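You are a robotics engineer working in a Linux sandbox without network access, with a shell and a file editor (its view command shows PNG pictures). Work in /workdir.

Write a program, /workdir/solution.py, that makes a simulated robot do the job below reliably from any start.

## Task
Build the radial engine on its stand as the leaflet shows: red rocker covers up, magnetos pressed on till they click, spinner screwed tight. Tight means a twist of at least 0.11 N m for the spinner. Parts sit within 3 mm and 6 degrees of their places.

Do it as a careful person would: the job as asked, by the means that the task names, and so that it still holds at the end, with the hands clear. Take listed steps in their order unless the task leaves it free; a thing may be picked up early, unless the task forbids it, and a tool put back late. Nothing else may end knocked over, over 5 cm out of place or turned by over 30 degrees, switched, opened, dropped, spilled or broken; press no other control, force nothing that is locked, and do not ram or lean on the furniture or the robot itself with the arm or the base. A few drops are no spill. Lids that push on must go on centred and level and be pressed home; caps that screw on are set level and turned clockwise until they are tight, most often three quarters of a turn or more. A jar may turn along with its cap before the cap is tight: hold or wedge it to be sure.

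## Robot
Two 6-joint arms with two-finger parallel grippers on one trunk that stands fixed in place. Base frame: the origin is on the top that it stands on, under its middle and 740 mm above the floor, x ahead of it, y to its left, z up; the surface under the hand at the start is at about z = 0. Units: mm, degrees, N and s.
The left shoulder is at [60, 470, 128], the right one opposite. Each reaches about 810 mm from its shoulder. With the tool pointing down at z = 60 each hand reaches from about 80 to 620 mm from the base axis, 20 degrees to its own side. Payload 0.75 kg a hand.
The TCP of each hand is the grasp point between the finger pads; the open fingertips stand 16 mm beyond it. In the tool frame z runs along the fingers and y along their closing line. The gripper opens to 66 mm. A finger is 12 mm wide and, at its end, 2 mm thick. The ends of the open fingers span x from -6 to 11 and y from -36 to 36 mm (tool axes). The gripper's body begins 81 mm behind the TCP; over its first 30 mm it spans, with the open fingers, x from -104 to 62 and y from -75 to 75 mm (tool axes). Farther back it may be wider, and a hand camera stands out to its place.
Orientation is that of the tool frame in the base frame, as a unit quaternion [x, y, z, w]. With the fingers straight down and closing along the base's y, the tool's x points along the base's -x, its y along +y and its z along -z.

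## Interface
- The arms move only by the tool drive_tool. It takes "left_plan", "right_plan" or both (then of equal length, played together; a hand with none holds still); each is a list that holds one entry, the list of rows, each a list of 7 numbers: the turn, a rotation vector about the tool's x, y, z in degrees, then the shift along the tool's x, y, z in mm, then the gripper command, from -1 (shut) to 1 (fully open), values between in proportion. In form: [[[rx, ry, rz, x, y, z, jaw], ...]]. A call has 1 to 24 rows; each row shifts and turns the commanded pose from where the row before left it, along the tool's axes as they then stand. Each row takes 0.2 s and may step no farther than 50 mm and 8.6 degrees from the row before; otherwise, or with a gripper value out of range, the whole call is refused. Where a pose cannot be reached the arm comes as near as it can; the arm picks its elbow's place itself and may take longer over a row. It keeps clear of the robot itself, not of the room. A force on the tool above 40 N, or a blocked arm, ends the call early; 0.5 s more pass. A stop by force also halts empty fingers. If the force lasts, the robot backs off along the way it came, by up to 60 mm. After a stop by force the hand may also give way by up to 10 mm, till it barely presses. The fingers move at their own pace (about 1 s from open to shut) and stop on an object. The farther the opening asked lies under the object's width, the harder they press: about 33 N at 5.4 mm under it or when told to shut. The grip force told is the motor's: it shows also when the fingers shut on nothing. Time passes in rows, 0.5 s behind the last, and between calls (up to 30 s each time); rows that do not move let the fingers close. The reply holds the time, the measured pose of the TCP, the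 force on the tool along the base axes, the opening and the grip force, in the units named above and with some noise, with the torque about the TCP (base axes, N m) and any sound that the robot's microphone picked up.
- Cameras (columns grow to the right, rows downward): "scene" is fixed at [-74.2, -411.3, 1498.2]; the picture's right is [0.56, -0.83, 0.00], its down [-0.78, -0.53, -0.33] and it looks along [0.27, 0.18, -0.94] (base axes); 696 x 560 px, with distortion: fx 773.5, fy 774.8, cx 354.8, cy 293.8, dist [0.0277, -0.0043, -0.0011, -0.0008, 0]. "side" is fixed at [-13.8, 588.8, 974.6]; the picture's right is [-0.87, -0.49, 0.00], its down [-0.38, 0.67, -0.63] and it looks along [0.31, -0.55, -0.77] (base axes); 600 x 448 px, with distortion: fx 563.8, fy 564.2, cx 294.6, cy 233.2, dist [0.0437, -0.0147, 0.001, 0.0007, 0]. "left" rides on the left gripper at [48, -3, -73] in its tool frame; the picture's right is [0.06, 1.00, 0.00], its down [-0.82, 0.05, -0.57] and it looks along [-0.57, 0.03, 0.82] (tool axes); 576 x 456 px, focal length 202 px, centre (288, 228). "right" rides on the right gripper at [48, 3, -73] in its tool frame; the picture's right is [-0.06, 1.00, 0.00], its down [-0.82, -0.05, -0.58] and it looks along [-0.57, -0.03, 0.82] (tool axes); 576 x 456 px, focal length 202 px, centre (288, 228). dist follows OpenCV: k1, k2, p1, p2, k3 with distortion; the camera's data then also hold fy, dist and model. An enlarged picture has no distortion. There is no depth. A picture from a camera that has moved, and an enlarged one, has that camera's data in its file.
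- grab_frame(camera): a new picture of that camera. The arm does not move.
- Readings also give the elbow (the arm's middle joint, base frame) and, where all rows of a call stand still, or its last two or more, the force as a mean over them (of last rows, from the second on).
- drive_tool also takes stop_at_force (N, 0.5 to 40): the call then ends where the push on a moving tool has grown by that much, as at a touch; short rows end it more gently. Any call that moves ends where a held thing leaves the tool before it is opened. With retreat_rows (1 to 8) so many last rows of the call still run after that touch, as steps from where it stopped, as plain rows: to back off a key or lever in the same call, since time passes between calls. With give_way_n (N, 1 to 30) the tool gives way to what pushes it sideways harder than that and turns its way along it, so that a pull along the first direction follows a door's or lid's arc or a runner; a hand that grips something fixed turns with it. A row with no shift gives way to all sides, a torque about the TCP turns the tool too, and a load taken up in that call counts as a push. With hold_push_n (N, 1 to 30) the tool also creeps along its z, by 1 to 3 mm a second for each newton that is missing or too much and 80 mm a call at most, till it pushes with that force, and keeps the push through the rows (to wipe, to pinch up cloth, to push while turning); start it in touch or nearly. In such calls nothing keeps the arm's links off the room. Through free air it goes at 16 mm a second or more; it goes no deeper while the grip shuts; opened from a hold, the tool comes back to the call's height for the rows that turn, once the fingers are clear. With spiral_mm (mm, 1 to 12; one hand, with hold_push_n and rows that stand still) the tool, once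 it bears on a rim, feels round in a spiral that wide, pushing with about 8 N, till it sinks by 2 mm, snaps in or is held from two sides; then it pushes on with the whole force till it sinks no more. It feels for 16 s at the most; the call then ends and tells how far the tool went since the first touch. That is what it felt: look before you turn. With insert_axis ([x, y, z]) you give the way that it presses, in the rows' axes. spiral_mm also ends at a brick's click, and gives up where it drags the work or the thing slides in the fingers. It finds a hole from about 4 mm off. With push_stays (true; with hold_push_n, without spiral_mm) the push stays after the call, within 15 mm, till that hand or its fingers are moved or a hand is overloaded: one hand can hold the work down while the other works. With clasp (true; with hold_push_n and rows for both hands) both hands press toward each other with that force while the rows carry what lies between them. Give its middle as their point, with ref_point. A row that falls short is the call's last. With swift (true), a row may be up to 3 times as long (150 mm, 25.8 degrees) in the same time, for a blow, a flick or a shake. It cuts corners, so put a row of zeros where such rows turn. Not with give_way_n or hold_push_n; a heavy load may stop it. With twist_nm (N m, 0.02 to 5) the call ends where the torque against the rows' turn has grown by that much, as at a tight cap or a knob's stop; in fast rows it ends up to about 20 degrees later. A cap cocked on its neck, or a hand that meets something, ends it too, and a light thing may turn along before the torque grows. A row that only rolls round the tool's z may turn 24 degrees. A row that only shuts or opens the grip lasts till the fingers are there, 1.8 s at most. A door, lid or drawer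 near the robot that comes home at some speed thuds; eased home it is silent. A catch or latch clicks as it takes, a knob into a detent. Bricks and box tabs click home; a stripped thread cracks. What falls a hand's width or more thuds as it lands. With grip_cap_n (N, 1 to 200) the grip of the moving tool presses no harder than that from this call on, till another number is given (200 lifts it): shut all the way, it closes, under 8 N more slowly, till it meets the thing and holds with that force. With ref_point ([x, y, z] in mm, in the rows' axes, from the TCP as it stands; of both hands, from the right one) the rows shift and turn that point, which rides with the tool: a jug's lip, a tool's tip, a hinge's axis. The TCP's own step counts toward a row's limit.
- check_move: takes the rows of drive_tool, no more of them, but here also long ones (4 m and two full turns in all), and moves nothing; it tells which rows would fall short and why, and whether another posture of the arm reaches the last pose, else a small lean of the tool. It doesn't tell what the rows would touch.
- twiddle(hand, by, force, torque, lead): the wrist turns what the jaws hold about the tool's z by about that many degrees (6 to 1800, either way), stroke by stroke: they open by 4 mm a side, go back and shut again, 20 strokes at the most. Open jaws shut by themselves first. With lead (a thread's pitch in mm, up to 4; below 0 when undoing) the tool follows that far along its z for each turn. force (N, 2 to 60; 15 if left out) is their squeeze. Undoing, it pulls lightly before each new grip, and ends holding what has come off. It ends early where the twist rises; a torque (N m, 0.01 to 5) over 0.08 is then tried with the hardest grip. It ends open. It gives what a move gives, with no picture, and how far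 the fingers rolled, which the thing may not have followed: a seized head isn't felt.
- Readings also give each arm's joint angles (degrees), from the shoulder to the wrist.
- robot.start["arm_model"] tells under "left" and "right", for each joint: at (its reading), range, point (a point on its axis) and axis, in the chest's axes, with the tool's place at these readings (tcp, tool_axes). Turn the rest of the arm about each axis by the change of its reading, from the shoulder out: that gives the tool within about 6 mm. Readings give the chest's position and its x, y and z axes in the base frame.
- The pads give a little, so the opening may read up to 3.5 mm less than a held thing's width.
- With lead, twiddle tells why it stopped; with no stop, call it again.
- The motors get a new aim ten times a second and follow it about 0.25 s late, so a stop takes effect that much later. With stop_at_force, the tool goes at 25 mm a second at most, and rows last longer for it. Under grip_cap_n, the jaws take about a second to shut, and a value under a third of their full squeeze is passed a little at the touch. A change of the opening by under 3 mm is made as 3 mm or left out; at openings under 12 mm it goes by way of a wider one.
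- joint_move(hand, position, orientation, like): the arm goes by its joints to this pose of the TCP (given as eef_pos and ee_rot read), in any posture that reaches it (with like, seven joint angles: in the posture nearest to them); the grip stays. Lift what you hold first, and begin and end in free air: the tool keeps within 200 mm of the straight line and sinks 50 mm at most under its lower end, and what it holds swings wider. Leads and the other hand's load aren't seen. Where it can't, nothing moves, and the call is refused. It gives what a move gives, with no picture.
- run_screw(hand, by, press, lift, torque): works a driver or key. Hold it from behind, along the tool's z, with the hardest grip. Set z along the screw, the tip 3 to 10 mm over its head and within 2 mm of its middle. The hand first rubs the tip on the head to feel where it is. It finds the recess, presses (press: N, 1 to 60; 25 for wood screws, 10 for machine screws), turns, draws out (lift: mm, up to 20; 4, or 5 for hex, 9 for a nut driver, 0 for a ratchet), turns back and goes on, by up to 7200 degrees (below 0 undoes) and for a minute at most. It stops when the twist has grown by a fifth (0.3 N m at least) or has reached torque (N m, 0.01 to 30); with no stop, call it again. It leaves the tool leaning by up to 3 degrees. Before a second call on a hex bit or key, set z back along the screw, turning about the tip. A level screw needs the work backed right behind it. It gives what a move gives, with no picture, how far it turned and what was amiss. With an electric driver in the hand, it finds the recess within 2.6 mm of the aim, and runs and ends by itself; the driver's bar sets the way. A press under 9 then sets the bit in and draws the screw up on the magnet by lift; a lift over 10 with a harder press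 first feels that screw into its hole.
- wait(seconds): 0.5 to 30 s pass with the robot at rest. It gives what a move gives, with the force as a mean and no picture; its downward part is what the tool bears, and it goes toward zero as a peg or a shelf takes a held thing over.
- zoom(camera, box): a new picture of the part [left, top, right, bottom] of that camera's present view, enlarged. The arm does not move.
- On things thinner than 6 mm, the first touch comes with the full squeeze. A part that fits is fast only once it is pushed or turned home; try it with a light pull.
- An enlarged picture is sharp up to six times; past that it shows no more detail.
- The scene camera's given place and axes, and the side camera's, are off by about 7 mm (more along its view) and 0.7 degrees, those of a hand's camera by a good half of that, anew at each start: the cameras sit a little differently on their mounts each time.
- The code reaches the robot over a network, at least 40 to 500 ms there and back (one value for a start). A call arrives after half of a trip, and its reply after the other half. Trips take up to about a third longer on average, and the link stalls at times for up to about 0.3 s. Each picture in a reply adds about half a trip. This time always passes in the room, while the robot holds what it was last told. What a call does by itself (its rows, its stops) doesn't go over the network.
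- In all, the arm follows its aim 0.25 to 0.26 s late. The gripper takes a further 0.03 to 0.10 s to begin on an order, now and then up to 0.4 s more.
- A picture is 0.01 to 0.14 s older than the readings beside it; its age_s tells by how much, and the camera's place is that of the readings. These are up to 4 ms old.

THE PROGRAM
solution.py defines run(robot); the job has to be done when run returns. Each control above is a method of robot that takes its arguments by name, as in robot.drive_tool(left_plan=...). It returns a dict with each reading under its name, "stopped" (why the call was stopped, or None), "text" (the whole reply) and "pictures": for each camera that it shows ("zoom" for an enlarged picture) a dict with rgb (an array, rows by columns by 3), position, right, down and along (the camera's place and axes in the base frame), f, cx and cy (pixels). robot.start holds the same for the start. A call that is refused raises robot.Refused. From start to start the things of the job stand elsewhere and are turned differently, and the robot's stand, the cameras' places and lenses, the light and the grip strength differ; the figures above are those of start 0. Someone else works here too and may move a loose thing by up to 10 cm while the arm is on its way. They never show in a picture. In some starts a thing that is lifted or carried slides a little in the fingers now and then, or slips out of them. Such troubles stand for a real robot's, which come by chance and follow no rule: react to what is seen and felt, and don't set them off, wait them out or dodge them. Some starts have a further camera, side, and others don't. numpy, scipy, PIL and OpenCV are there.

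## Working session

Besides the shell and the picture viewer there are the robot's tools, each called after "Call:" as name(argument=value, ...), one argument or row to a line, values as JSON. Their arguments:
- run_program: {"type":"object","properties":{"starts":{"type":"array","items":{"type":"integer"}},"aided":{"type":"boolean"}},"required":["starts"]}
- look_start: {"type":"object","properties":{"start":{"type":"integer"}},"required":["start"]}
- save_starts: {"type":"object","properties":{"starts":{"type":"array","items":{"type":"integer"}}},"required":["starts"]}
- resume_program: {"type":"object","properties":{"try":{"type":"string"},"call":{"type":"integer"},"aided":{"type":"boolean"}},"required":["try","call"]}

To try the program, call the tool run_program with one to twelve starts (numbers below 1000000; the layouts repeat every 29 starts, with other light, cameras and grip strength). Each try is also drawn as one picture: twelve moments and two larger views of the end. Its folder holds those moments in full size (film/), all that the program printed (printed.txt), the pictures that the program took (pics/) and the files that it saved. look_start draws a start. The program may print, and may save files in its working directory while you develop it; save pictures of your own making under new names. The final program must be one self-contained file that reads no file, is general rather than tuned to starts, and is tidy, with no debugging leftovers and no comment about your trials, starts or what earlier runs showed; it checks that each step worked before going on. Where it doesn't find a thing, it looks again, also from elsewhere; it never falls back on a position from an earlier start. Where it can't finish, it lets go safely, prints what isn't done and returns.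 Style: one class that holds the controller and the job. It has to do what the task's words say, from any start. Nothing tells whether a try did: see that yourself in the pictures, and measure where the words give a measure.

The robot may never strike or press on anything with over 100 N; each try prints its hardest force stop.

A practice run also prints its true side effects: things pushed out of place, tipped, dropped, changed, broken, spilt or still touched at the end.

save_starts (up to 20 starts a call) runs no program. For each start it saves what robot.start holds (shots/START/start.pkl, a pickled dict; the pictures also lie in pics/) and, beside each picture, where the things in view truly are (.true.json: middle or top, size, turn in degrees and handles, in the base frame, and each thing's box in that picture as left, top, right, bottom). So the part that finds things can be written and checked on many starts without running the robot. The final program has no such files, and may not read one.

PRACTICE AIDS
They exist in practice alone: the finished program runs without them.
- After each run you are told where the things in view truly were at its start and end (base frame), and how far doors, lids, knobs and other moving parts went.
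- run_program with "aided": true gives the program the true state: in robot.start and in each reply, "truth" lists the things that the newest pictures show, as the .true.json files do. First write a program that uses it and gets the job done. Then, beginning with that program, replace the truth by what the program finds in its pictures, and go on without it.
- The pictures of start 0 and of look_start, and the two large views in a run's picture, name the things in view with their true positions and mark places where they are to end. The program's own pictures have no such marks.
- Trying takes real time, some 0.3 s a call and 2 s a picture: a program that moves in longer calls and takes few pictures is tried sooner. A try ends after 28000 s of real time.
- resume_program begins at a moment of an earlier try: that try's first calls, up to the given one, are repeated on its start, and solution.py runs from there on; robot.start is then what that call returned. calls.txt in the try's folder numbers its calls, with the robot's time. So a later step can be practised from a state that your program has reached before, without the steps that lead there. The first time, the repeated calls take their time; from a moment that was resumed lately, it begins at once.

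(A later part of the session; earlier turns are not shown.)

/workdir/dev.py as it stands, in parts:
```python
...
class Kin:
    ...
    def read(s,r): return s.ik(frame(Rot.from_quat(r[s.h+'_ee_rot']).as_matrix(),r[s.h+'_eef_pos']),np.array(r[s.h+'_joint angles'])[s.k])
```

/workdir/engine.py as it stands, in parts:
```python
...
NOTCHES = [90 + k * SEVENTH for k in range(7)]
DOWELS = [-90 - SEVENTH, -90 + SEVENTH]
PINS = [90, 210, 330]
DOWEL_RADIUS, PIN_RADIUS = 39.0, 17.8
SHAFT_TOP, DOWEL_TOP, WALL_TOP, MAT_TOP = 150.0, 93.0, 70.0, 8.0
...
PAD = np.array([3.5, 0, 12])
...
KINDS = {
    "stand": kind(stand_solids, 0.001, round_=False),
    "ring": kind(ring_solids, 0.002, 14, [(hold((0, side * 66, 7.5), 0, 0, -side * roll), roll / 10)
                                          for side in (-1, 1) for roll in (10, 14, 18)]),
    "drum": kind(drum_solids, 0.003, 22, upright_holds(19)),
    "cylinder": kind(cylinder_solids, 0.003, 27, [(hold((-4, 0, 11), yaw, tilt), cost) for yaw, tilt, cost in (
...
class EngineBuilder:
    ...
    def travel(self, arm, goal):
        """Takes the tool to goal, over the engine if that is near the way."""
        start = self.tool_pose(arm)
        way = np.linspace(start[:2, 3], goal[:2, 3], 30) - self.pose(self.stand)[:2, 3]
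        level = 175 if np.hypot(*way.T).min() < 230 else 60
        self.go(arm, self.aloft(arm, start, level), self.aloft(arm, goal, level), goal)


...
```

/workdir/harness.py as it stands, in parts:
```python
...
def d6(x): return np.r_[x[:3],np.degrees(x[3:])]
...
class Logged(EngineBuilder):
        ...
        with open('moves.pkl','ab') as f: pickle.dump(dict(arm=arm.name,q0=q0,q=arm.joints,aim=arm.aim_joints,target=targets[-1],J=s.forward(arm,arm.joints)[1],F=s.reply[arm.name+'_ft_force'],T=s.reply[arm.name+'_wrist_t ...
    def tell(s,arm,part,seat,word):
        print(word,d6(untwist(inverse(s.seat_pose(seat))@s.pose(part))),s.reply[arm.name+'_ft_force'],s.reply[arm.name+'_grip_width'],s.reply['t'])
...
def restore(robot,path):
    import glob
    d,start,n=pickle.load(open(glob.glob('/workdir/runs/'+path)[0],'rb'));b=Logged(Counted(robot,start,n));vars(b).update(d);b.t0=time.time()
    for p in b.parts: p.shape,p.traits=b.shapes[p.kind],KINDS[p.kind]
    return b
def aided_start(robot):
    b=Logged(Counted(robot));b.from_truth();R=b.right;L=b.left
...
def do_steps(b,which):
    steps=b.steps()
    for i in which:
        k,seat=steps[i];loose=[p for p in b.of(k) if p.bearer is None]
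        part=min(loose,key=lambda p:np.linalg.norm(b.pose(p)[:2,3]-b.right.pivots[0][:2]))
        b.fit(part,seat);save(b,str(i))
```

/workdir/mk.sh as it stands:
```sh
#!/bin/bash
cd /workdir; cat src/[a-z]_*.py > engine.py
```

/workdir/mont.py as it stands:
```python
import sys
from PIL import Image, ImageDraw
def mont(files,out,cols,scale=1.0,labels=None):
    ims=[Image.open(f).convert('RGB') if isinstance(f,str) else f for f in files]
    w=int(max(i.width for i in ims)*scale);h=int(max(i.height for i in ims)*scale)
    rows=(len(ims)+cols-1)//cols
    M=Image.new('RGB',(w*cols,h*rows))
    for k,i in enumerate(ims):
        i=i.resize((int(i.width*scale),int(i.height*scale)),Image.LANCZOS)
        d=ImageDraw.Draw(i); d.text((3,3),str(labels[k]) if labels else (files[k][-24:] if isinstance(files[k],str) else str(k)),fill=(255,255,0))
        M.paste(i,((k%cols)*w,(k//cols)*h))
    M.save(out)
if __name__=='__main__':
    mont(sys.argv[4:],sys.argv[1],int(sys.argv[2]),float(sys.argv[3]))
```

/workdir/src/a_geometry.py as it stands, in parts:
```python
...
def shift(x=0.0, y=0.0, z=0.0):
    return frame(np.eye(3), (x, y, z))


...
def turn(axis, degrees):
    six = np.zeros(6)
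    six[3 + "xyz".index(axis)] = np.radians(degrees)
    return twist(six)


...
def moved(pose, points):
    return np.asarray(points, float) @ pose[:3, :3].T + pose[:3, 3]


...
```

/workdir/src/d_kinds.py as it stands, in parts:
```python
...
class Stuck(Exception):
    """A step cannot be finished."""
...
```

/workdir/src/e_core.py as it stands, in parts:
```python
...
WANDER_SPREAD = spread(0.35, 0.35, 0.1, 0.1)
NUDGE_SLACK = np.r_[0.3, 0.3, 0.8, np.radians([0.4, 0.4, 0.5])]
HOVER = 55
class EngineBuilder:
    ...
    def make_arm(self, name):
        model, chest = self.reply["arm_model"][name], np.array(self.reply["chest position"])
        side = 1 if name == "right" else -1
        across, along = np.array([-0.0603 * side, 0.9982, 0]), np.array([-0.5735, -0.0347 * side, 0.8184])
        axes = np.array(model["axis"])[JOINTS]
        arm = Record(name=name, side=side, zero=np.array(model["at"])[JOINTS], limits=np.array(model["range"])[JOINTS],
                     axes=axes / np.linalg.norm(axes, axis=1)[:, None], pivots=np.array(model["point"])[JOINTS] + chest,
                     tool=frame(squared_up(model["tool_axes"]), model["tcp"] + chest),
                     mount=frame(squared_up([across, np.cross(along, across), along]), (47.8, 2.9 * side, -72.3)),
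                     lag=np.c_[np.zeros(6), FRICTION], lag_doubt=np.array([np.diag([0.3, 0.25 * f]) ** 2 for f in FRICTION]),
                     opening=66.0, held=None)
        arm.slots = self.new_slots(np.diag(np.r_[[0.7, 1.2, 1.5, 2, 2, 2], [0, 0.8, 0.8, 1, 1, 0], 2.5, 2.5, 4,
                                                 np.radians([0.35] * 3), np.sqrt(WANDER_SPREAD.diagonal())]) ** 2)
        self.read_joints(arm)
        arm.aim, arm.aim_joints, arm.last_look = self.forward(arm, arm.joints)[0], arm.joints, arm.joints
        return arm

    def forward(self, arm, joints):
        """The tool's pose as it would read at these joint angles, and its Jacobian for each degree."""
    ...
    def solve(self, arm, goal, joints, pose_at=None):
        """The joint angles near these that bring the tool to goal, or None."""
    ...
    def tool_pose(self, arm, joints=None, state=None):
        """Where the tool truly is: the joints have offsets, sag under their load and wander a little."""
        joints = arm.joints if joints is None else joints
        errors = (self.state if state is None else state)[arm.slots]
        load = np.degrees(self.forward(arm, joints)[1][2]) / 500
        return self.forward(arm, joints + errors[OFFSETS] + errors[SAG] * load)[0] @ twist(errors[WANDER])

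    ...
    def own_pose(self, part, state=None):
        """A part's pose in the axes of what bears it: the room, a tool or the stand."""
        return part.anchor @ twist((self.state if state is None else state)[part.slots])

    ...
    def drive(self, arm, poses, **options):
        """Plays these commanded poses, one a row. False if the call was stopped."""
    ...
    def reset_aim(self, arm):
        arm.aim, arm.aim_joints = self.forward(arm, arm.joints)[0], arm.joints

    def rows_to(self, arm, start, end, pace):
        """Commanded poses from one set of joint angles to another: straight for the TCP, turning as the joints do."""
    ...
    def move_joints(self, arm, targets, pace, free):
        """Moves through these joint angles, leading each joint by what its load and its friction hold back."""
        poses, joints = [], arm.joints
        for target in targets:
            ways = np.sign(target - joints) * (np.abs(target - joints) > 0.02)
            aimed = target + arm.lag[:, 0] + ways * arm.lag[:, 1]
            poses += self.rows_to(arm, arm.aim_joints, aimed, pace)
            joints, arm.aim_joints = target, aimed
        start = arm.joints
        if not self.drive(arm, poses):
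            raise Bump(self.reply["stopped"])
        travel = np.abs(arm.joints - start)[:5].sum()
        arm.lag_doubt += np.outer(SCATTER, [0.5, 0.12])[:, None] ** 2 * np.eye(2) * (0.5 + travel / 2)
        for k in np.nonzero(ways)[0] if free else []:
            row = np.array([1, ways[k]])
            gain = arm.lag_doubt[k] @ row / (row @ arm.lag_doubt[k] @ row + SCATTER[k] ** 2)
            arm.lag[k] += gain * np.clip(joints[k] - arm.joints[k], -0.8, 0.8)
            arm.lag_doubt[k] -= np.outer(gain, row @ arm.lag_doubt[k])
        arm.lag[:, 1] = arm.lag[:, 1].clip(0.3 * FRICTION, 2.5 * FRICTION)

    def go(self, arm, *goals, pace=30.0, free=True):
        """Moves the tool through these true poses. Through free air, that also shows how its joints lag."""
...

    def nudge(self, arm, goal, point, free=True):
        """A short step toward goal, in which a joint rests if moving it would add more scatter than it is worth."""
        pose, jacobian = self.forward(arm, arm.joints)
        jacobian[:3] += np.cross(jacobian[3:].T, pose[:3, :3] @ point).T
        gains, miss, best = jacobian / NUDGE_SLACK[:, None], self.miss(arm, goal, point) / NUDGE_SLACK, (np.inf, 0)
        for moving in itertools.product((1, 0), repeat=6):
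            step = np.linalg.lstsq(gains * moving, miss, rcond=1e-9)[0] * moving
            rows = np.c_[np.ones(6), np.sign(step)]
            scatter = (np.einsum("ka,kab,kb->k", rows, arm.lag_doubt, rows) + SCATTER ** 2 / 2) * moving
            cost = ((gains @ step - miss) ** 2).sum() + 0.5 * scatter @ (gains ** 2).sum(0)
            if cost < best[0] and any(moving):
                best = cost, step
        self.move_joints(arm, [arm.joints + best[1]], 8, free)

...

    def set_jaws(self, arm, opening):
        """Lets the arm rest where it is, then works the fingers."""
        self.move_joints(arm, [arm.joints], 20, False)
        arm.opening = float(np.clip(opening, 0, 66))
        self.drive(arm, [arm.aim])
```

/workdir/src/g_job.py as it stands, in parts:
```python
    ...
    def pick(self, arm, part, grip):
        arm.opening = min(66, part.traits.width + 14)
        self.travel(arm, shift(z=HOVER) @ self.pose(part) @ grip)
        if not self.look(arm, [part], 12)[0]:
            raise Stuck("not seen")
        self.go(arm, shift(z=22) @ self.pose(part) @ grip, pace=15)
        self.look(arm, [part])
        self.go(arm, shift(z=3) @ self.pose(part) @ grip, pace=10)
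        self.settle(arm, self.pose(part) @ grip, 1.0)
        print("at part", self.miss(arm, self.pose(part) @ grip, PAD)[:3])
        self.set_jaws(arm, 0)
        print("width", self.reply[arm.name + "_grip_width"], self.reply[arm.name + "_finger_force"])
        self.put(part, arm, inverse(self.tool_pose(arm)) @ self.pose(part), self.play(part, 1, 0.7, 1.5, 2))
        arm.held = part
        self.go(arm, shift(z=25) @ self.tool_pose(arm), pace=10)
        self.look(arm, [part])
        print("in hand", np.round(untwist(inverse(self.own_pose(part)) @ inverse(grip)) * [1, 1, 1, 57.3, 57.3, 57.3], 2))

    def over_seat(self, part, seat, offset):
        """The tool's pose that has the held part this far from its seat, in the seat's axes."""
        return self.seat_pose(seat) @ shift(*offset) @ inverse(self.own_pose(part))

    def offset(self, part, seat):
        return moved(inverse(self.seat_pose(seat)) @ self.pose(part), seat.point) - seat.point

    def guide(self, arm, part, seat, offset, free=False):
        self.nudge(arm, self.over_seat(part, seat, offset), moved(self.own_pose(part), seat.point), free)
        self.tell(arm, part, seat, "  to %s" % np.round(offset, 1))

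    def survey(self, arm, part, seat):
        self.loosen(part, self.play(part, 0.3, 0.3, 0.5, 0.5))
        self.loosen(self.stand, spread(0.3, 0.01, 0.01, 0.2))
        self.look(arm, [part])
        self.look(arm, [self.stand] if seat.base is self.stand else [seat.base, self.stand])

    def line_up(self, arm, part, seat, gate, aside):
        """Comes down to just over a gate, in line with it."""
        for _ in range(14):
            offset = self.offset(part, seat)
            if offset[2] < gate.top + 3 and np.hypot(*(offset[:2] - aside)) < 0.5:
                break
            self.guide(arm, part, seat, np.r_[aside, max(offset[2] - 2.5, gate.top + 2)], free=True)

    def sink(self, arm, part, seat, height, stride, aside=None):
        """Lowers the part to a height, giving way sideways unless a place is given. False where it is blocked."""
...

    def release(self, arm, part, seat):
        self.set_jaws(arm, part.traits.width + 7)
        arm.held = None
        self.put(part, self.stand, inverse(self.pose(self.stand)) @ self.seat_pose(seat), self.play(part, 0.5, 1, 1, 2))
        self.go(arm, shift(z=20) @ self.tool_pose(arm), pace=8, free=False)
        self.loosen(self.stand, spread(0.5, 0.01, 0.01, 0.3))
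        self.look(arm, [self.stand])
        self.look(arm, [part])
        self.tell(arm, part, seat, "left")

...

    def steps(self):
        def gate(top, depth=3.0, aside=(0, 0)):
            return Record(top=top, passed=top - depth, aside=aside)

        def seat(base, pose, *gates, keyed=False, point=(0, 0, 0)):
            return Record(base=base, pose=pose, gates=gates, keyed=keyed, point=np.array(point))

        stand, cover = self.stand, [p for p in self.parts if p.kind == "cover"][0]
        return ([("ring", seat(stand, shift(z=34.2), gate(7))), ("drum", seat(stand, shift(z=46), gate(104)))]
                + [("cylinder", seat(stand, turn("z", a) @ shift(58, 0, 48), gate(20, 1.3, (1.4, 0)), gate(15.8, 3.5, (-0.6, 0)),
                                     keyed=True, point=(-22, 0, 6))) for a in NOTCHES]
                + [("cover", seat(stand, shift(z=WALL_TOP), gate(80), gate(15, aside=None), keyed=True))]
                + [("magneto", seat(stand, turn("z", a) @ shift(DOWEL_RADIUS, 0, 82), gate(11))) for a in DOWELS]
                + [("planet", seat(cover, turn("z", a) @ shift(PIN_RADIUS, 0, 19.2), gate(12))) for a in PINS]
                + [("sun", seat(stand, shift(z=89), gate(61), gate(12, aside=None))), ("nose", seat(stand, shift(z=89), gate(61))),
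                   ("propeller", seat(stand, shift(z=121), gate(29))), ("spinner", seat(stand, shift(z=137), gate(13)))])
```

```bash
cd /workdir && ls runs start0/pics shots/0 shots/0/pics; cat mv.py sf.py t7.py
```

```text
runs:
003_start0
004_start0
005_start12
006_start24
007_start24
007_start3
008_start24
009_start24
010_start24
011_start24
012_start24
013_start24
014_start24
015_start24

shots/0:
pics
start.pkl

shots/0/pics:
000_left.json
000_left.png
000_left.true.json
000_right.json
000_right.png
000_right.true.json
000_scene.json
000_scene.png
000_scene.true.json
000_side.json
000_side.png
000_side.true.json

start0/pics:
000_left.json
000_left.png
000_right.json
000_right.png
000_scene.json
000_scene.png
000_side.json
000_side.png
import pickle,numpy as np,glob
np.set_printoptions(precision=2,suppress=True,linewidth=220)
def moves(run):
    M=[]
    with open(glob.glob(f'/workdir/runs/{run}*/moves.pkl')[0],'rb') as f:
        try:
            while 1: M.append(pickle.load(f))
        except EOFError: pass
    return M
"""python3 sf.py RUN "[idx]" cols scale : overlays of logged fits"""
import sys,glob
from harness import *
from PIL import Image
from mont import mont
run=sorted(glob.glob(f'/workdir/runs/{sys.argv[1]}*'))[0];idx=list(eval(sys.argv[2]));ims=[];lab=[]
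for i in idx:
    r=load(f'{run}/fits/{i:03d}.pkl');B=r['B']
    if r['fit']: B[0]=(B[0][0],B[0][1]@twist(r['fit']['twist']))
    ims.append(Image.fromarray(overlay(r['pic'],B)));lab.append(f"{i} {r['kind']} {r['where']} {r['fit'] and round(r['fit']['score'],2)}")
mont(ims,'/workdir/v/a.png',int(sys.argv[3]),float(sys.argv[4]) if len(sys.argv)>4 else 1,lab)
import pickle,json,numpy as np,cv2,sys
from PIL import Image
from mont import mont
def rect(pic,z,res=1.6):
    xs=np.arange(750,-50,-res);ys=np.arange(350,-800,-res);Y,X=np.meshgrid(ys,xs)
    d=np.stack([X,Y,X*0+z],-1)-pic['position'];c=np.stack([d@pic[k] for k in('right','down','along')],-1)
    u,_=cv2.projectPoints(c.reshape(-1,3),np.zeros(3),np.zeros(3),np.array([[pic['f'],0,pic['cx']],[0,pic.get('fy',pic['f']),pic['cy']],[0,0,1]]),np.array(pic.get('dist',[0]*5),float))
    u=u.reshape(*X.shape,2).astype(np.float32);im=cv2.remap(pic['rgb'],u[...,0],u[...,1],cv2.INTER_LINEAR)
    for x in range(0,750,100): im[int((750-x)/res),::6]=(0,255,0)
    for y in range(-700,350,100): im[::6,int((350-y)/res)]=(0,255,0)
    return im
ims=[]
for s in eval(sys.argv[1]):
    st=pickle.load(open(f'shots/{s}/start.pkl','rb'));ims.append(Image.fromarray(rect(st['pictures']['scene'],0)))
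mont(ims,'v/a.png',3,.8,eval(sys.argv[1]))
for s in range(29):
    st=pickle.load(open(f'shots/{s}/start.pkl','rb'));print(s,st['pictures']['scene']['position'],st['pictures']['side']['position'],st['left_eef_pos'],st['right_eef_pos'])
```

View /workdir/start0/pics/000_scene.png

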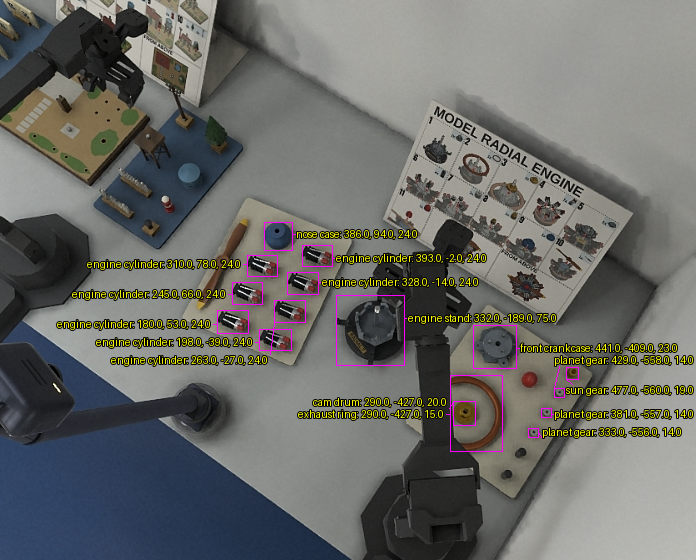

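```bash
cd /workdir && python3 - <<'EOF'
import re
p='src/e_core.py';s=open(p).read()
a=s.index('    def nudge(');b=s.index('    def set_jaws(')
s=s[:a]+'''    def steer(self, arm, step, point):
        """Shifts a point riding with the tool, and turns the tool, a little. A joint turns back only where that is worth it."""
        pose, jacobian = self.forward(arm, arm.joints)
        jacobian[:3] += np.cross(jacobian[3:].T, pose[:3, :3] @ point).T
        turns = np.linalg.solve(jacobian, step)
        back = turns * arm.ways < 0
        moving = ~back | (np.linalg.norm(jacobian * turns / LEAST_STEP[:, None], axis=0) > 1)
        aimed = arm.aim_joints + moving * (turns + back * np.sign(turns) * 1.5 * arm.lag[:, 1])
        poses = self.rows_to(arm, arm.aim_joints, aimed, 4)
        arm.aim_joints, arm.ways = aimed, np.where(moving, np.sign(turns), arm.ways)
        return self.drive(arm, poses)

    def lower(self, arm, goal, point, height, stride, slack=0.0, push=4.0):
        """Steers a point riding with the tool down to this height over where goal has it, heeding no sideways miss
        within slack. False where it is blocked: there the aim has run ahead by push mm."""
        ahead, miss = 0.0, self.miss(arm, goal, point)
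        while -miss[2] > height + 0.5:
            drop = min(stride, max(-miss[2] - height, 1.5)) if ahead < 2.5 else 1.5
            aside = miss[:2] * max(0, 1 - slack / np.linalg.norm(miss[:2]))
            if ahead > push or not self.steer(arm, np.r_[0.6 * aside, -drop, 0.5 * miss[3:]], point):
                return False
            before, miss = miss, self.miss(arm, goal, point)
            sunk = miss[2] - before[2]
            ahead = max(0.0, ahead + drop - 1.1 * sunk)
        return True

'''+s[b:]
s=s.replace("NUDGE_SLACK = np.r_[0.3, 0.3, 0.8, np.radians([0.4, 0.4, 0.5])]","LEAST_STEP = np.r_[0.2, 0.2, 0.6, np.radians([0.2, 0.2, 0.3])]")
s=s.replace("opening=66.0, held=None)","ways=np.zeros(6), opening=66.0, held=None)")
s=s.replace("joints, arm.aim_joints = target, aimed\n","joints, arm.aim_joints, arm.ways = target, aimed, ways\n")
s=s.replace("arm.aim, arm.aim_joints = self.forward(arm, arm.joints)[0], arm.joints\n","arm.aim, arm.aim_joints, arm.ways = self.forward(arm, arm.joints)[0], arm.joints, np.zeros(6)\n")
s=s.replace("(turns + back * np.sign(turns) * 1.5 * arm.lag[:, 1])","(turns + (np.sign(turns) - arm.ways) * 0.75 * arm.lag[:, 1])")
s=s.replace("back = turns * arm.ways < 0\n        moving = ~back | (","moving = (turns * arm.ways > 0) | (")
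open(p,'w').write(s)

p='src/g_job.py';s=open(p).read()
a=s.index('        self.go(arm, shift(z=3) @');b=s.index('        print("at part"')
s=s[:a]+'''        self.lower(arm, self.pose(part) @ grip, PAD, 0, 6)
'''+s[b:]
a=s.index('    def guide(');b=s.index('    def survey(')
s=s[:a]+s[b:]
a=s.index('    def line_up(');b=s.index('    def release(')
s=s[:a]+'''    def sink(self, arm, part, seat, height, stride, aside=None, push=4.0):
        """Lowers the held part to a height over its seat; it may find its own way unless a place is given."""
        goal = self.over_seat(part, seat, (*(aside or (0, 0)), 0))
        return self.lower(arm, goal, moved(self.own_pose(part), seat.point), height, stride, 0 if aside else 0.5, push)

    def insert(self, arm, part, seat):
        first = seat.gates[0]
        self.travel(arm, self.over_seat(part, seat, (*first.aside, first.top + 20)))
        for attempt in range(6):
            self.go(arm, self.over_seat(part, seat, (*first.aside, first.top + 12)), pace=5)
            self.survey(arm, part, seat)
            if all((gate is first or self.sink(arm, part, seat, gate.top + 3, 7))
                   and self.sink(arm, part, seat, gate.passed, 2.2, gate.aside, gate.push) for gate in seat.gates):
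                break
            print("BLOCKED")
            self.go(arm, shift(z=first.top + 20 - self.offset(part, seat)[2]) @ self.tool_pose(arm), pace=5, free=False)
        else:
            raise Stuck("does not go on")
        if not (self.sink(arm, part, seat, 4, 7) and self.sink(arm, part, seat, 0.3, 2.5, push=seat.push)):
            print("NOT HOME")

'''+s[b:]
a=s.index('    def steps(')
s=s[:a]+'''    def steps(self):
        def gate(top, depth=3.0, aside=(0, 0), push=4.0):
            return Record(top=top, passed=top - depth, aside=aside, push=push)

        def seat(base, pose, *gates, keyed=False, point=(0, 0, 0), push=4.0):
            return Record(base=base, pose=pose, gates=gates, keyed=keyed, point=np.array(point), push=push)

        def on_shaft(height, *gates, keyed=False):
            return seat(stand, shift(z=height), gate(SHAFT_TOP - height, min(18, 147 - height)), *gates, keyed=keyed)

        stand, cover = self.stand, [p for p in self.parts if p.kind == "cover"][0]
        return ([("ring", seat(stand, shift(z=34.2), gate(7))), ("drum", on_shaft(46))]
                + [("cylinder", seat(stand, turn("z", a) @ shift(58, 0, 48), gate(20, 1.3, (1.4, 0)), gate(15.8, 3.5, (-0.6, 0), 6),
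                                     keyed=True, point=(-22, 0, 6))) for a in NOTCHES]
                + [("cover", on_shaft(WALL_TOP, gate(15, aside=None), keyed=True))]
                + [("magneto", seat(stand, turn("z", a) @ shift(DOWEL_RADIUS, 0, 82), gate(11), push=14)) for a in DOWELS]
                + [("planet", seat(cover, turn("z", a) @ shift(PIN_RADIUS, 0, 19.2), gate(12))) for a in PINS]
                + [("sun", on_shaft(89, gate(12, aside=None))), ("nose", on_shaft(89)),
                   ("propeller", on_shaft(121)), ("spinner", seat(stand, shift(z=137), gate(13)))])
'''
open(p,'w').write(s)

p='harness.py';s=open(p).read()
s=s.replace("    def tell(s,arm","""    def lower(s,arm,goal,point,height,stride,slack=0.0,push=4.0):
        s.low=goal;r=super().lower(arm,goal,point,height,stride,slack,push);print('  lower to %.1f ->'%height,r);return r
    def steer(s,arm,step,point):
        r=super().steer(arm,step,point);m=-d6(s.miss(arm,s.low,point))
        print('   s %4.1f | %5.2f %5.2f %6.1f | %5.2f %5.2f %5.2f | F %s w %s'%(step[2],*m,s.reply[arm.name+'_ft_force'],s.reply[arm.name+'_grip_width']));return r
    def tell(s,arm""")
s=s.replace("    for p in b.parts: p.shape,p.traits=b.shapes[p.kind],KINDS[p.kind]\n","    for p in b.parts: p.shape,p.traits=b.shapes[p.kind],KINDS[p.kind]\n    for a in b.left,b.right: a.ways=getattr(a,'ways',np.zeros(6))\n")
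open(p,'w').write(s)
EOF
./mk.sh; cat > solution.py <<'EOF'
import sys; sys.path.insert(0,'/workdir')
from harness import *
def run(robot):
    b=restore(robot,'015*/cp_8.pkl')
    r=b.robot.zoom(camera='right',box=[0,0,100,80]);print(list(r.keys()),r['text'])
    do_steps(b,range(9,12))
EOF
```

```text
(no output)
```

Call:
resume_program(
  try="015_start24",
  call=342,
  aided=true,
)

```text
start 24: the program crashed; ended at 593 s after 130 calls; force stops 0; side effects: radial front is still touched; picture: runs/016_start24/film.png
truly, at the start (base frame, mm): engine stand middle [341.0, -196.0, 75.0], turned -104.0 degrees; exhaust ring middle [282.0, -373.0, 15.0], turned -90.0 degrees; cam drum middle [282.0, -373.0, 20.0], turned -90.0 degrees; engine cylinder middle [190.0, -12.0, 24.0], turned -76.0 degrees; engine cylinder middle [168.0, 80.0, 24.0], turned -76.0 degrees; engine cylinder middle [255.0, 4.0, 24.0], turned -76.0 degrees; engine cylinder middle [232.0, 95.0, 24.0], turned -76.0 degrees; engine cylinder middle [319.0, 20.0, 24.0], turned -76.0 degrees; engine cylinder middle [296.0, 111.0, 24.0], turned -76.0 degrees; engine cylinder middle [383.0, 36.0, 24.0], turned -76.0 degrees; front crankcase middle [432.0, -351.0, 23.0], turned -90.0 degrees; planet gear middle [329.0, -501.0, 14.0], turned -90.0 degrees; planet gear middle [377.0, -501.0, 14.0], turned -90.0 degrees; planet gear middle [425.0, -501.0, 14.0], turned -90.0 degrees; sun gear middle [473.0, -500.0, 19.0], turned -90.0 degrees; nose case middle [371.0, 131.0, 24.0], turned -76.0 degrees
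truly, at the end (base frame, mm): engine stand middle [342.0, -196.0, 75.0], turned -104.0 degrees; exhaust ring middle [342.0, -196.0, 41.0], turned 90.0 degrees; cam drum middle [342.0, -196.0, 58.0], turned -21.0 degrees; engine cylinder middle [399.0, -211.0, 64.0], turned -14.0 degrees; engine cylinder middle [296.0, -158.0, 64.0], turned 140.0 degrees; engine cylinder middle [388.0, -160.0, 64.0], turned 38.0 degrees; engine cylinder middle [284.0, -208.0, 64.0], turned -168.0 degrees; engine cylinder middle [342.0, -137.0, 64.0], turned 89.0 degrees; engine cylinder middle [366.0, -250.0, 64.0], turned -65.0 degrees; engine cylinder middle [315.0, -249.0, 64.0], turned -117.0 degrees; front crankcase middle [339.0, -197.0, 188.0], turned -103.0 degrees; planet gear middle [329.0, -501.0, 14.0], turned -90.0 degrees; planet gear middle [377.0, -501.0, 14.0], turned -90.0 degrees; planet gear middle [425.0, -501.0, 14.0], turned -90.0 degrees; sun gear middle [473.0, -500.0, 19.0], turned -90.0 degrees; nose case middle [371.0, 131.0, 24.0], turned -76.0 degrees
-0.28 -0.29 | F [2.6, 3.2, 13.5] w 57.0
  lower to 62.0 -> False
BLOCKED
  [164] t=573.1 cover held score 0.39 n1236 tw [ 0.   -0.03 -0.   -0.1  -0.01  0.01] sd [0.3 0.3 0.4 0.5 0.5 0.5] 0.2s
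  [165] t=573.1 cover held score 0.39 n1234 tw [-0.   -0.03 -0.   -0.09 -0.   -0.01] sd [2. 2. 4. 5. 5. 5.] 0.2s
  [166] t=573.1 stand  score 0.29 n260 tw [ 0.11  0.33 -0.13 -0.04 -0.03  0.08] sd [0.4 0.4 0.3 0.1 0.1 0.2] 0.2s
  [167] t=573.1 stand  score 0.31 n259 tw [ 0.11  0.33 -0.23 -0.05 -0.02  0.1 ] sd [6.  6.  0.4 0.3 0.3 6. ] 0.3s
   s -2.2 | -0.88  0.44   90.4 | -0.10  0.06 -0.04 | F [-0.2, -0.5, 3.5] w 57.0
   s -2.2 | -0.62  0.49   88.8 |  0.01 -0.06 -0.04 | F [1.4, 1.1, 3.4] w 57.0
   s -2.2 | -0.68  0.14   86.1 | -0.10  0.06 -0.04 | F [0.9, 1.5, 5.2] w 57.0
   s -2.2 |  0.49 -0.22   85.0 |  0.00 -0.07 -0.04 | F [1.3, 1.7, 5.5] w 57.0
   s -2.2 |  0.24 -0.76   82.7 | -0.10  0.06  0.21 | F [1.0, 0.4, 4.4] w 57.0
   s -2.2 |  0.13  0.06   80.7 | -0.10  0.06  0.32 | F [1.0, 1.0, 4.2] w 57.0
   s -2.2 | -0.27  0.06   78.1 | -0.10  0.06  0.32 | F [0.9, 1.7, 4.7] w 57.0
   s -2.2 |  0.30  0.17   74.5 |  0.11 -0.08  0.44 | F [2.2, 2.5, 3.9] w 57.0
   s -2.2 |  0.15 -0.09   71.9 |  0.23  0.02  0.44 | F [2.6, 3.6, 3.6] w 57.0
   s -2.2 |  0.18 -0.08   71.5 |  0.12 -0.08 -0.14 | F [1.3, 0.3, 3.6] w 57.0
   s -2.2 |  0.03 -0.09   69.0 |  0.11 -0.19 -0.25 | F [1.1, 2.0, 3.2] w 57.0
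   s -2.2 | -0.21 -0.04   65.8 | -0.20  0.08 -0.25 | F [-1.1, -1.7, 0.5] w 57.0
   s -2.2 | -0.16 -0.07   64.1 | -0.31  0.20 -0.02 | F [-0.1, 2.1, 4.5] w 57.0
   s -2.1 | -0.03 -0.18   63.4 |  0.12 -0.08 -0.02 | F [3.1, 4.1, 11.7] w 57.0
   s -1.5 |  0.02 -0.19   63.4 |  0.11 -0.19 -0.13 | F [3.0, 4.4, 12.9] w 57.0
   s -1.5 |  0.17 -0.19   63.5 |  0.10 -0.30 -0.25 | F [0.1, 2.1, 12.5] w 57.0
  lower to 62.0 -> False
BLOCKED
Traceback (most recent call last):
  File "solution.py", line 6, in run
    do_steps(b,range(9,12))
    ~~~~~~~~^^^^^^^^^^^^^^^
  File "/workdir/harness.py", line 107, in do_steps
    b.fit(part,seat);save(b,str(i))
    ~~~~~^^^^^^^^^^^
  File "/workdir/engine.py", line 941, in fit
    self.insert(arm, part, seat)
    ~~~~~~~~~~~^^^^^^^^^^^^^^^^^
  File "/workdir/engine.py", line 918, in insert
    raise Stuck("does not go on")
engine.Stuck: does not go on
```

```bash
cd /workdir; head -c 1500 runs/016_start24/printed.txt; echo; grep -B4 "False" runs/016_start24/printed.txt | head -50; sed -n '/at part/,/BLOCKED/p' runs/016_start24/printed.txt | head -40
```

```text
['stopped', 'text', '5.70 times; it has an f, cx and cy of its own', 'truth', 'pictures'] 5.70 times; it has an f, cx and cy of its own
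cover cost 1.2 tool z [-0.  0. -1.] yaw -180 spin 0
  [138] t=454.2 cover  score 0.42 n1224 tw [-1.53  4.68  0.39  0.26  0.03  0.15] sd [4.1 4.1 0.6 0.2 0.2 3. ] 0.2s
  [139] t=454.2 cover  score 0.42 n1220 tw [-1.53  4.7   0.42  0.33  0.03  0.15] sd [7.3 7.2 0.7 0.4 0.4 6.7] 0.2s
  [140] t=456.4 cover  score 0.36 n1405 tw [ 0.17 -0.14 -0.41 -0.01 -0.06 -0.01] sd [0.4 0.4 0.4 0.2 0.2 0.1] 0.2s
  [141] t=456.4 cover  score 0.36 n1410 tw [ 0.18 -0.14 -0.4   0.   -0.08 -0.  ] sd [6.  6.  0.5 0.3 0.3 6. ] 0.2s
   s -6.0 |  0.05  2.26   14.7 |  0.34 -0.07  0.36 | F [1.7, -0.3, 4.2] w 65.9
   s -6.0 | -0.85  1.02    8.9 |  0.01 -0.07  0.48 | F [1.1, 1.6, 4.0] w 65.9
   s -6.0 |  0.48  0.32    3.4 |  0.01 -0.19  0.37 | F [1.3, 0.8, 4.4] w 65.9
   s -3.4 | -0.41  0.09   -0.2 |  0.00  0.27  0.14 | F [-0.3, 0.4, 3.1] w 65.9
  lower to 0.0 -> True
at part [ 0.41 -0.09  0.18]
width 57.0 28.9
  [142] t=465.6 cover held score 0.42 n1221 tw [-1.76 -0.09 -0.49  0.06 -0.05  0.06] sd [1.  1.  0.7 1.5 1.5 2. ] 0.2s
  [143] t=465.6 cover held score 0.42 n1226 tw [-1.76 -0.09 -0.5   0.07 -0.05  0.06] sd [2.2 2.2 4.1 5.2 5.2 5.4] 0.2s
in hand [ 0.14 -1.42  0.25 -0.33 -0.05  0.2 ]
  [144] t=470.6 cover held score 0.38 n1250 tw [-0.   -0.   -0.03 -0.01 -0.03 -0.02] sd [0.3 0.3 0.4 0.5 0.5 0.5] 0.2s
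  [145] t=470.6 cover held score 0.38 n1247 tw [ 0.   -0.   -0.03 -0
   s -2.2 |  0.14  0.33   64.3 | -0.08  0.09  0.16 | F [1.2, 2.5, 4.7] w 57.0
   s -2.2 |  0.20  0.38   63.9 |  0.02 -0.03  0.16 | F [3.1, 6.1, 10.5] w 57.0
   s -1.9 |  0.17  0.48   64.0 |  0.24 -0.17  0.16 | F [2.6, 4.0, 11.9] w 57.0
   s -1.5 |  0.23  0.53   64.0 |  0.34 -0.30  0.16 | F [1.1, 2.8, 13.4] w 57.0
  lower to 62.0 -> False
--
   s -2.2 | -0.35  0.03   67.5 |  0.05 -0.02  0.41 | F [-0.4, 1.4, 5.3] w 57.0
   s -2.2 | -0.05  0.03   64.8 |  0.05 -0.02  0.41 | F [-0.5, 1.3, 4.5] w 57.0
   s -2.2 | -0.05  0.23   63.9 |  0.05 -0.02  0.41 | F [-0.1, 2.2, 9.7] w 57.0
   s -1.9 |  0.02  0.23   64.0 |  0.26 -0.16  0.41 | F [1.2, 2.9, 14.4] w 57.0
  lower to 62.0 -> False
--
   s -2.2 |  0.14  0.34   63.7 |  0.01 -0.17 -0.36 | F [4.9, 4.1, 10.9] w 57.0
   s -1.7 |  0.21  0.34   63.7 |  0.22 -0.31 -0.35 | F [4.9, 6.0, 10.7] w 57.0
   s -1.7 |  0.11  0.28   63.8 |  0.36 -0.09 -0.47 | F [-1.4, -2.2, 9.1] w 57.0
   s -1.5 |  0.21  0.28   63.7 |  0.36 -0.09 -0.47 | F [2.9, 2.5, 13.2] w 57.0
  lower to 62.0 -> False
--
   s -2.2 |  0.65  0.35   63.5 | -0.12 -0.11  0.31 | F [2.9, 2.4, 7.3] w 57.0
   s -1.5 |  0.65  0.35   63.5 | -0.12 -0.11  0.31 | F [3.9, 3.8, 8.8] w 57.0
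   s -1.5 |  0.65  0.35   63.5 | -0.12 -0.11  0.31 | F [4.1, 5.5, 11.1] w 57.0
   s -1.5 |  0.67  0.40   63.6 |  0.24  0.07  0.20 | F [4.3, 4.0, 13.1] w 57.0
  lower to 62.0 -> False
--
   s -2.2 |  0.43 -0.17   63.8 | -0.12 -0.01 -0.41 | F [0.5, 1.5, 4.5] w 57.0
   s -1.8 |  0.44 -0.16   63.5 | -0.12 -0.01 -0.30 | F [2.6, 3.4, 10.9] w 57.0
   s -1.5 |  0.50 -0.06   63.5 |  0.09 -0.15 -0.29 | F [3.1, 3.7, 13.5] w 57.0
   s -1.5 |  0.56 -0.01   63.4 |  0.20 -0.28 -0.29 | F [2.6, 3.2, 13.5] w 57.0
  lower to 62.0 -> False
--
   s -2.2 | -0.16 -0.07   64.1 | -0.31  0.20 -0.02 | F [-0.1, 2.1, 4.5] w 57.0
   s -2.1 | -0.03 -0.18   63.4 |  0.12 -0.08 -0.02 | F [3.1, 4.1, 11.7] w 57.0
   s -1.5 |  0.02 -0.19   63.4 |  0.11 -0.19 -0.13 | F [3.0, 4.4, 12.9] w 57.0
   s -1.5 |  0.17 -0.19   63.5 |  0.10 -0.30 -0.25 | F [0.1, 2.1, 12.5] w 57.0
  lower to 62.0 -> False
at part [ 0.41 -0.09  0.18]
width 57.0 28.9
  [142] t=465.6 cover held score 0.42 n1221 tw [-1.76 -0.09 -0.49  0.06 -0.05  0.06] sd [1.  1.  0.7 1.5 1.5 2. ] 0.2s
  [143] t=465.6 cover held score 0.42 n1226 tw [-1.76 -0.09 -0.5   0.07 -0.05  0.06] sd [2.2 2.2 4.1 5.2 5.2 5.4] 0.2s
in hand [ 0.14 -1.42  0.25 -0.33 -0.05  0.2 ]
  [144] t=470.6 cover held score 0.38 n1250 tw [-0.   -0.   -0.03 -0.01 -0.03 -0.02] sd [0.3 0.3 0.4 0.5 0.5 0.5] 0.2s
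  [145] t=470.6 cover held score 0.38 n1247 tw [ 0.   -0.   -0.03 -0.01 -0.03 -0.02] sd [2. 2. 4. 5. 5. 5.] 0.2s
  [146] t=470.6 stand  score 0.33 n251 tw [-0.29  0.04  0.35 -0.04 -0.17  0.22] sd [0.7 0.7 0.4 0.1 0.1 0.3] 0.3s
  [147] t=470.6 stand  score 0.36 n253 tw [-0.38  0.    0.58 -0.11  0.15  0.95] sd [6.  6.  0.5 0.3 0.3 6. ] 0.3s
   s -2.2 |  0.53 -0.52   88.6 | -0.57 -0.30 -0.43 | F [1.2, 2.8, 4.5] w 57.0
   s -2.2 |  0.49 -1.02   84.8 | -0.32  0.01 -0.44 | F [3.8, 3.0, 4.8] w 57.0
   s -2.2 | -0.15 -0.65   81.7 | -0.19  0.11 -0.21 | F [3.6, 3.1, 3.6] w 57.0
   s -2.2 | -0.20  0.47   80.3 |  0.03 -0.03 -0.10 | F [2.3, 2.0, 5.1] w 57.0
   s -2.2 | -0.29  0.73   78.7 |  0.14 -0.04  0.03 | F [2.3, 2.3, 3.7] w 57.0
   s -2.2 | -0.49 -0.33   76.0 |  0.02 -0.03  0.03 | F [1.4, 2.6, 3.0] w 57.0
   s -2.2 | -0.13  0.14   75.0 |  0.12 -0.16  0.15 | F [0.2, 1.7, 4.8] w 57.0
   s -2.2 | -0.03 -0.17   73.2 |  0.12 -0.16  0.15 | F [-1.3, 1.0, 2.7] w 57.0
   s -2.2 | -0.15 -0.07   69.5 | -0.08  0.09  0.15 | F [-2.8, -2.1, -0.3] w 57.0
   s -2.2 | -0.27  0.08   68.1 | -0.17  0.33  0.15 | F [0.1, -0.3, 3.8] w 57.0
   s -2.2 |  0.14  0.33   64.3 | -0.08  0.09  0.16 | F [1.2, 2.5, 4.7] w 57.0
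   s -2.2 |  0.20  0.38   63.9 |  0.02 -0.03  0.16 | F [3.1, 6.1, 10.5] w 57.0
   s -1.9 |  0.17  0.48   64.0 |  0.24 -0.17  0.16 | F [2.6, 4.0, 11.9] w 57.0
   s -1.5 |  0.23  0.53   64.0 |  0.34 -0.30  0.16 | F [1.1, 2.8, 13.4] w 57.0
  lower to 62.0 -> False
BLOCKED
```

```bash
cd /workdir && sed -n '/^cover cost/,$p' runs/015_start24/printed.txt | grep -v '^  \[' | cut -c1-150 | head -60; echo ......; sed -n '/^drum cost/,/^left/p' runs/015_start24/printed.txt | grep -v '^  \[' | cut -c1-150 | head -50
```

```text
cover cost 1.2 tool z [-0.  0. -1.] yaw -180 spin 0
at part [ 0.56 -0.46  0.46]
width 57.0 28.7
in hand [ 0.17 -0.88 -0.01 -0.32  0.02 -0.29]
  to [ 0.   0.  86.6] [ 1.16 -0.02 85.15 -0.29 -0.41 -0.04] [-1.8, -1.6, 0.1] 57.0 470.8
  to [ 0.   0.  82.6] [-1.36 -0.38 84.4  -0.23  0.06  0.07] [5.8, 4.9, 3.1] 57.0 471.9
  to [ 0  0 82] [-1.14 -0.38 83.12 -0.12  0.07 -0.15] [5.0, 5.6, 3.3] 57.0 472.9
  to [ 0  0 82] [-0.15 -0.82 81.59 -0.22 -0.06 -0.15] [5.9, 6.5, 2.8] 57.0 473.8
  to [ 0  0 82] [-0.53  0.08 81.61 -0.12  0.07 -0.15] [3.8, 5.1, 1.5] 57.0 474.7
  to [ 0  0 82] [-0.24  0.57 81.01 -0.12  0.07 -0.04] [5.6, 5.3, 2.9] 57.0 475.6
  to [ 0  0 82] [ 0.44 -0.1  82.63 -0.03  0.31  0.07] [9.6, 10.1, 1.0] 57.0 476.6
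  to [ 0.   0.  80.1] [ 0.21  0.35 78.47 -0.31 -0.19  0.08] [-3.8, -4.0, -0.8] 57.0 477.8
  to [ 0.  0. 76.] [ 0.03  0.67 78.29 -0.2  -0.17  0.08] [3.2, 3.1, 4.7] 57.0 478.7
  to [ 0.   0.  74.5] [-0.26  0.14 75.49 -0.34  0.04  0.08] [5.3, 6.2, 3.6] 57.0 479.6
  to [-0.3  0.1 68.5] [-0.41  0.09 70.99 -0.36  0.15  0.08] [3.1, 3.9, 3.4] 57.0 480.7
  to [-0.4  0.1 67. ] [-0.1  -0.21 65.51 -0.74 -0.48  0.09] [-7.9, -7.8, -2.5] 57.0 481.6
  to [-0.1 -0.2 58.5] [-0.39  0.15 64.76 -0.06  0.54  0.08] [5.2, 5.5, 7.3] 57.0 482.5
BLOCKED
  to [ 0.   0.  84.8] [-0.26  0.9  85.67  0.19 -0.19 -0.21] [4.0, 2.8, 4.1] 57.0 488.9
  to [ 0.   0.  83.2] [ 0.53  0.21 83.05  0.08 -0.2  -0.21] [5.0, 5.4, 2.6] 57.0 489.9
  to [ 0  0 82] [-0.62  0.75 81.96  0.07 -0.09  0.13] [-1.8, -1.4, 1.8] 57.0 490.9
  to [ 0  0 82] [ 0.18 -0.95 83.05 -0.06  0.01  0.13] [10.0, 9.6, 1.1] 57.0 492.0
  to [ 0  0 82] [ 0.43  0.13 81.03 -0.03 -0.22  0.02] [-4.8, -4.7, -1.9] 57.0 493.1
  to [ 0.   0.  78.5] [ 0.38  0.27 79.62 -0.14 -0.24  0.13] [-0.9, -1.2, 2.6] 57.0 494.1
  to [ 0.   0.  77.1] [ 0.27  0.26 78.19 -0.23 -0.48  0.13] [0.0, -0.7, 2.6] 57.0 495.0
  to [ 0.   0.  75.7] [ 0.4   0.15 75.12 -0.14 -0.24  0.13] [9.7, 9.1, 2.6] 57.0 496.0
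  to [ 0.4  0.1 68.1] [ 0.52 -0.6  67.73 -0.3   0.09  0.02] [3.4, 4.5, 0.6] 57.0 497.4
  to [ 0.5 -0.6 60.7] [ 0.53 -0.83 64.41 -0.03  0.7   0.02] [5.8, 6.6, 8.2] 57.0 498.3
  to [ 0.5 -0.6 59.2] [ 0.45 -0.73 64.51 -0.04  0.81  0.02] [-5.0, -3.3, 7.6] 57.0 499.2
BLOCKED
  to [ 0.   0.  84.7] [ 0.15  0.32 83.96 -0.24 -0.16  0.07] [-4.4, -4.7, -3.1] 57.0 505.6
  to [ 0  0 82] [-0.26 -0.08 82.44 -0.33 -0.4  -0.04] [-3.3, -3.1, 1.1] 57.0 506.5
  to [ 0.   0.  79.9] [-0.43  0.52 79.92 -0.41 -0.64  0.08] [-3.3, -3.6, -0.7] 57.0 507.5
  to [ 0.   0.  77.4] [-0.76  1.01 78.14  0.18  0.13  0.08] [9.7, 9.8, 2.3] 57.0 508.4
  to [ 0.   0.  75.6] [-0.39  0.55 75.7  -0.   -0.24  0.08] [-1.4, -2.3, -0.2] 57.0 509.5
  to [-0.4  0.5 68.7] [-0.36  0.38 70.41  0.11 -0.22  0.09] [3.6, 4.8, 8.4] 57.0 510.5
  to [-0.4  0.4 67.2] [-0.42  0.4  70.43  0.23 -0.32  0.09] [-9.6, -8.4, 3.7] 57.0 511.4
  to [-0.4  0.4 65.7] [-0.29  0.48 69.5   0.14 -0.45  0.21] [-5.3, -4.4, 3.0] 57.0 512.4
  to [-0.3  0.5 64.2] [-0.29  0.25 65.84 -0.13 -1.06  0.1 ] [-4.6, -2.6, 2.0] 57.0 513.3
  to [-0.3  0.3 62.7] [-0.13  0.38 64.93 -0.11 -1.29  0.22] [-4.4, -3.8, 2.1] 57.0 514.2
  to [-0.1  0.4 61.2] [-0.24  0.29 61.36  0.47 -0.4  -0.12] [8.9, 9.1, 1.0] 57.0 515.2
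  to [-0.2  0.3 54.4] [-0.05  0.06 55.77  0.09 -1.03 -0.12] [-6.8, -5.0, 0.6] 57.0 516.3
  to [-0.   0.1 48.8] [-0.07  0.09 49.11  0.17 -0.79 -0.12] [4.9, 5.1, 3.3] 57.0 517.2
  to [-0.1  0.1 42.1] [ 0.31  0.15 42.84 -0.08 -1.51 -0.11] [-5.8, -5.5, -0.4] 57.0 518.3
  to [ 0.3  0.2 35.8] [ 0.1   0.09 35.76  0.37 -0.53 -0.11] [8.1, 9.1, 0.6] 57.0 519.3
  to [ 0.1  0.1 28.8] [ 0.44  0.09 29.67  0.01 -1.38 -0.1 ] [-3.3, -2.8, 2.0] 57.0 520.4
  to [ 0.4  0.1 22.7] [ 0.25  0.15 25.02  0.19 -1.01 -0.1 ] [1.8, 1.4, 4.3] 57.0 521.3
  to [ 0.3  0.2 21.2] [ 0.53  0.02 21.4   0.12 -1.36 -0.09] [-5.2, -5.7, -0.4] 57.0 522.2
  to [ 0.5  0.  17. ] [ 0.89  0.21 17.84 -0.16 -1.86 -0.2 ] [-5.7, -5.3, -1.6] 57.0 523.2
  to [ 0.6  0.2 15.3] [ 0.72 -0.02 18.44 -0.16 -1.86  0.25] [-2.2, -1.3, -1.8] 57.0 524.1
  to [ 0.6 -0.  13.8] [-0.04  0.27 14.25  0.81 -0.46  0.25] [8.6, 9.0, -0.5] 57.0 525.0
  to [-0.   0.3 11.8] [ 0.24  0.13 13.65  0.83 -0.57  0.38] [-3.8, -3.8, 3.4] 57.0 526.1
  to [ 0.2  0.1 10.3] [ 0.36  0.12 11.31  0.63 -0.83  0.03] [-2.7, -2.2, 1.8] 57.0 527.1
  to [0.4 0.1 4.3] [ 0.45  0.04  6.15  0.35 -1.33  0.26] [-2.9, -2.9, 3.7] 57.0 528.0
  to [0.5 0.  2.8] [ 0.65  0.26  4.14  0.39 -1.67  0.27] [-2.5, -3.0, 1.8] 57.0 529.0
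  to [0.6 0.3 2. ] [ 0.65  0.26  4.04  0.38 -1.67  0.15] [0.6, 0.3, -0.4] 57.0 529.9
  to [0.6 0.3 0.5] [ 0.93 -0.06  2.11  0.3  -1.91  0.16] [-4.1, -3.3, 1.2] 57.0 530.8
  to [ 0.6 -0.1 -0.4] [ 0.81  0.01  1.92  0.3  -1.91  0.16] [3.7, 3.5, -1.4] 57.0 531.7
  to [ 0.6  0.  -1.9] [ 0.8   0.25  1.73  0.42 -2.01  0.16] [-1.7, -1.3, 4.8] 57.0 532.7
  to [ 0.6  0.3 -3.4] [ 0.61 -0.02  0.83  0.44 -2.12  0.16] [-6.4, -6.0, 7.4] 57.0 533.6
......
drum cost 2.4 tool z [ 0. -0. -1.] yaw -90 spin 75
at part [ 0.52 -0.33  0.31]
width 20.7 28.8
in hand [-1.24 -0.03 -0.3  -0.56 -0.43  0.29]
  to [  0.    0.  108.9] [ -0.17   0.05 108.12  -0.27  -0.06   0.16] [6.5, 6.0, 3.3] 20.7 84.1
  to [  0   0 106] [ -0.85  -0.19 105.62  -0.27  -0.06   0.05] [5.2, 5.2, 3.3] 20.7 85.0
  to [  0   0 106] [ -0.55   0.84 105.55   0.12  -0.19   0.05] [3.3, 3.3, 2.0] 20.7 86.0
  to [  0   0 106] [ -0.78  -0.31 103.82  -0.16  -0.03   0.05] [7.0, 6.6, 3.3] 20.7 86.9
  to [  0   0 106] [ -0.89  -0.56 105.23  -0.02  -0.11   0.16] [5.8, 5.2, -1.9] 20.7 87.8
  to [  0   0 106] [  0.57  -0.9  105.83   0.23  -0.16   0.05] [5.8, 5.3, -0.9] 20.7 88.7
  to [  0   0 106] [  0.01   0.28 106.07   0.53   0.04   0.05] [1.8, 2.1, -1.4] 20.7 89.7
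  to [  0.    0.  103.6] [  0.09   0.33 105.57   0.53   0.04   0.05] [-2.1, -0.5, 3.6] 20.7 90.6
  to [  0.    0.  102.1] [  0.18   0.27 102.64  -0.     0.25   0.05] [1.7, 0.1, 3.6] 20.7 91.5
  to [  0.    0.  100.1] [  0.38  -0.19 100.43   0.03   0.14   0.05] [5.6, 4.5, 4.2] 20.7 92.5
  to [ 0.4 -0.2 93.4] [ 0.54  0.5  96.06  0.28  0.09  0.06] [3.3, 2.8, 4.2] 20.7 93.4
  to [ 0.5  0.5 91.9] [ 0.71 -0.21 90.61 -0.48  0.24  0.06] [-6.3, -6.1, -2.2] 20.7 94.3
  to [ 0.6 -0.2 83.6] [ 0.72  0.27 89.55  0.06  0.03  0.06] [5.2, 5.3, 11.1] 20.7 95.2
NOT HOME
left [ 0.18 -0.26 -0.33 -0.08 -0.16  0.  ] [0.4, 0.8, -7.2] 28.9 98.8
```

```bash
cd /workdir && python3 sf.py 016 "[144,146,164,166]" 2 1
```

```text
(no output)
```

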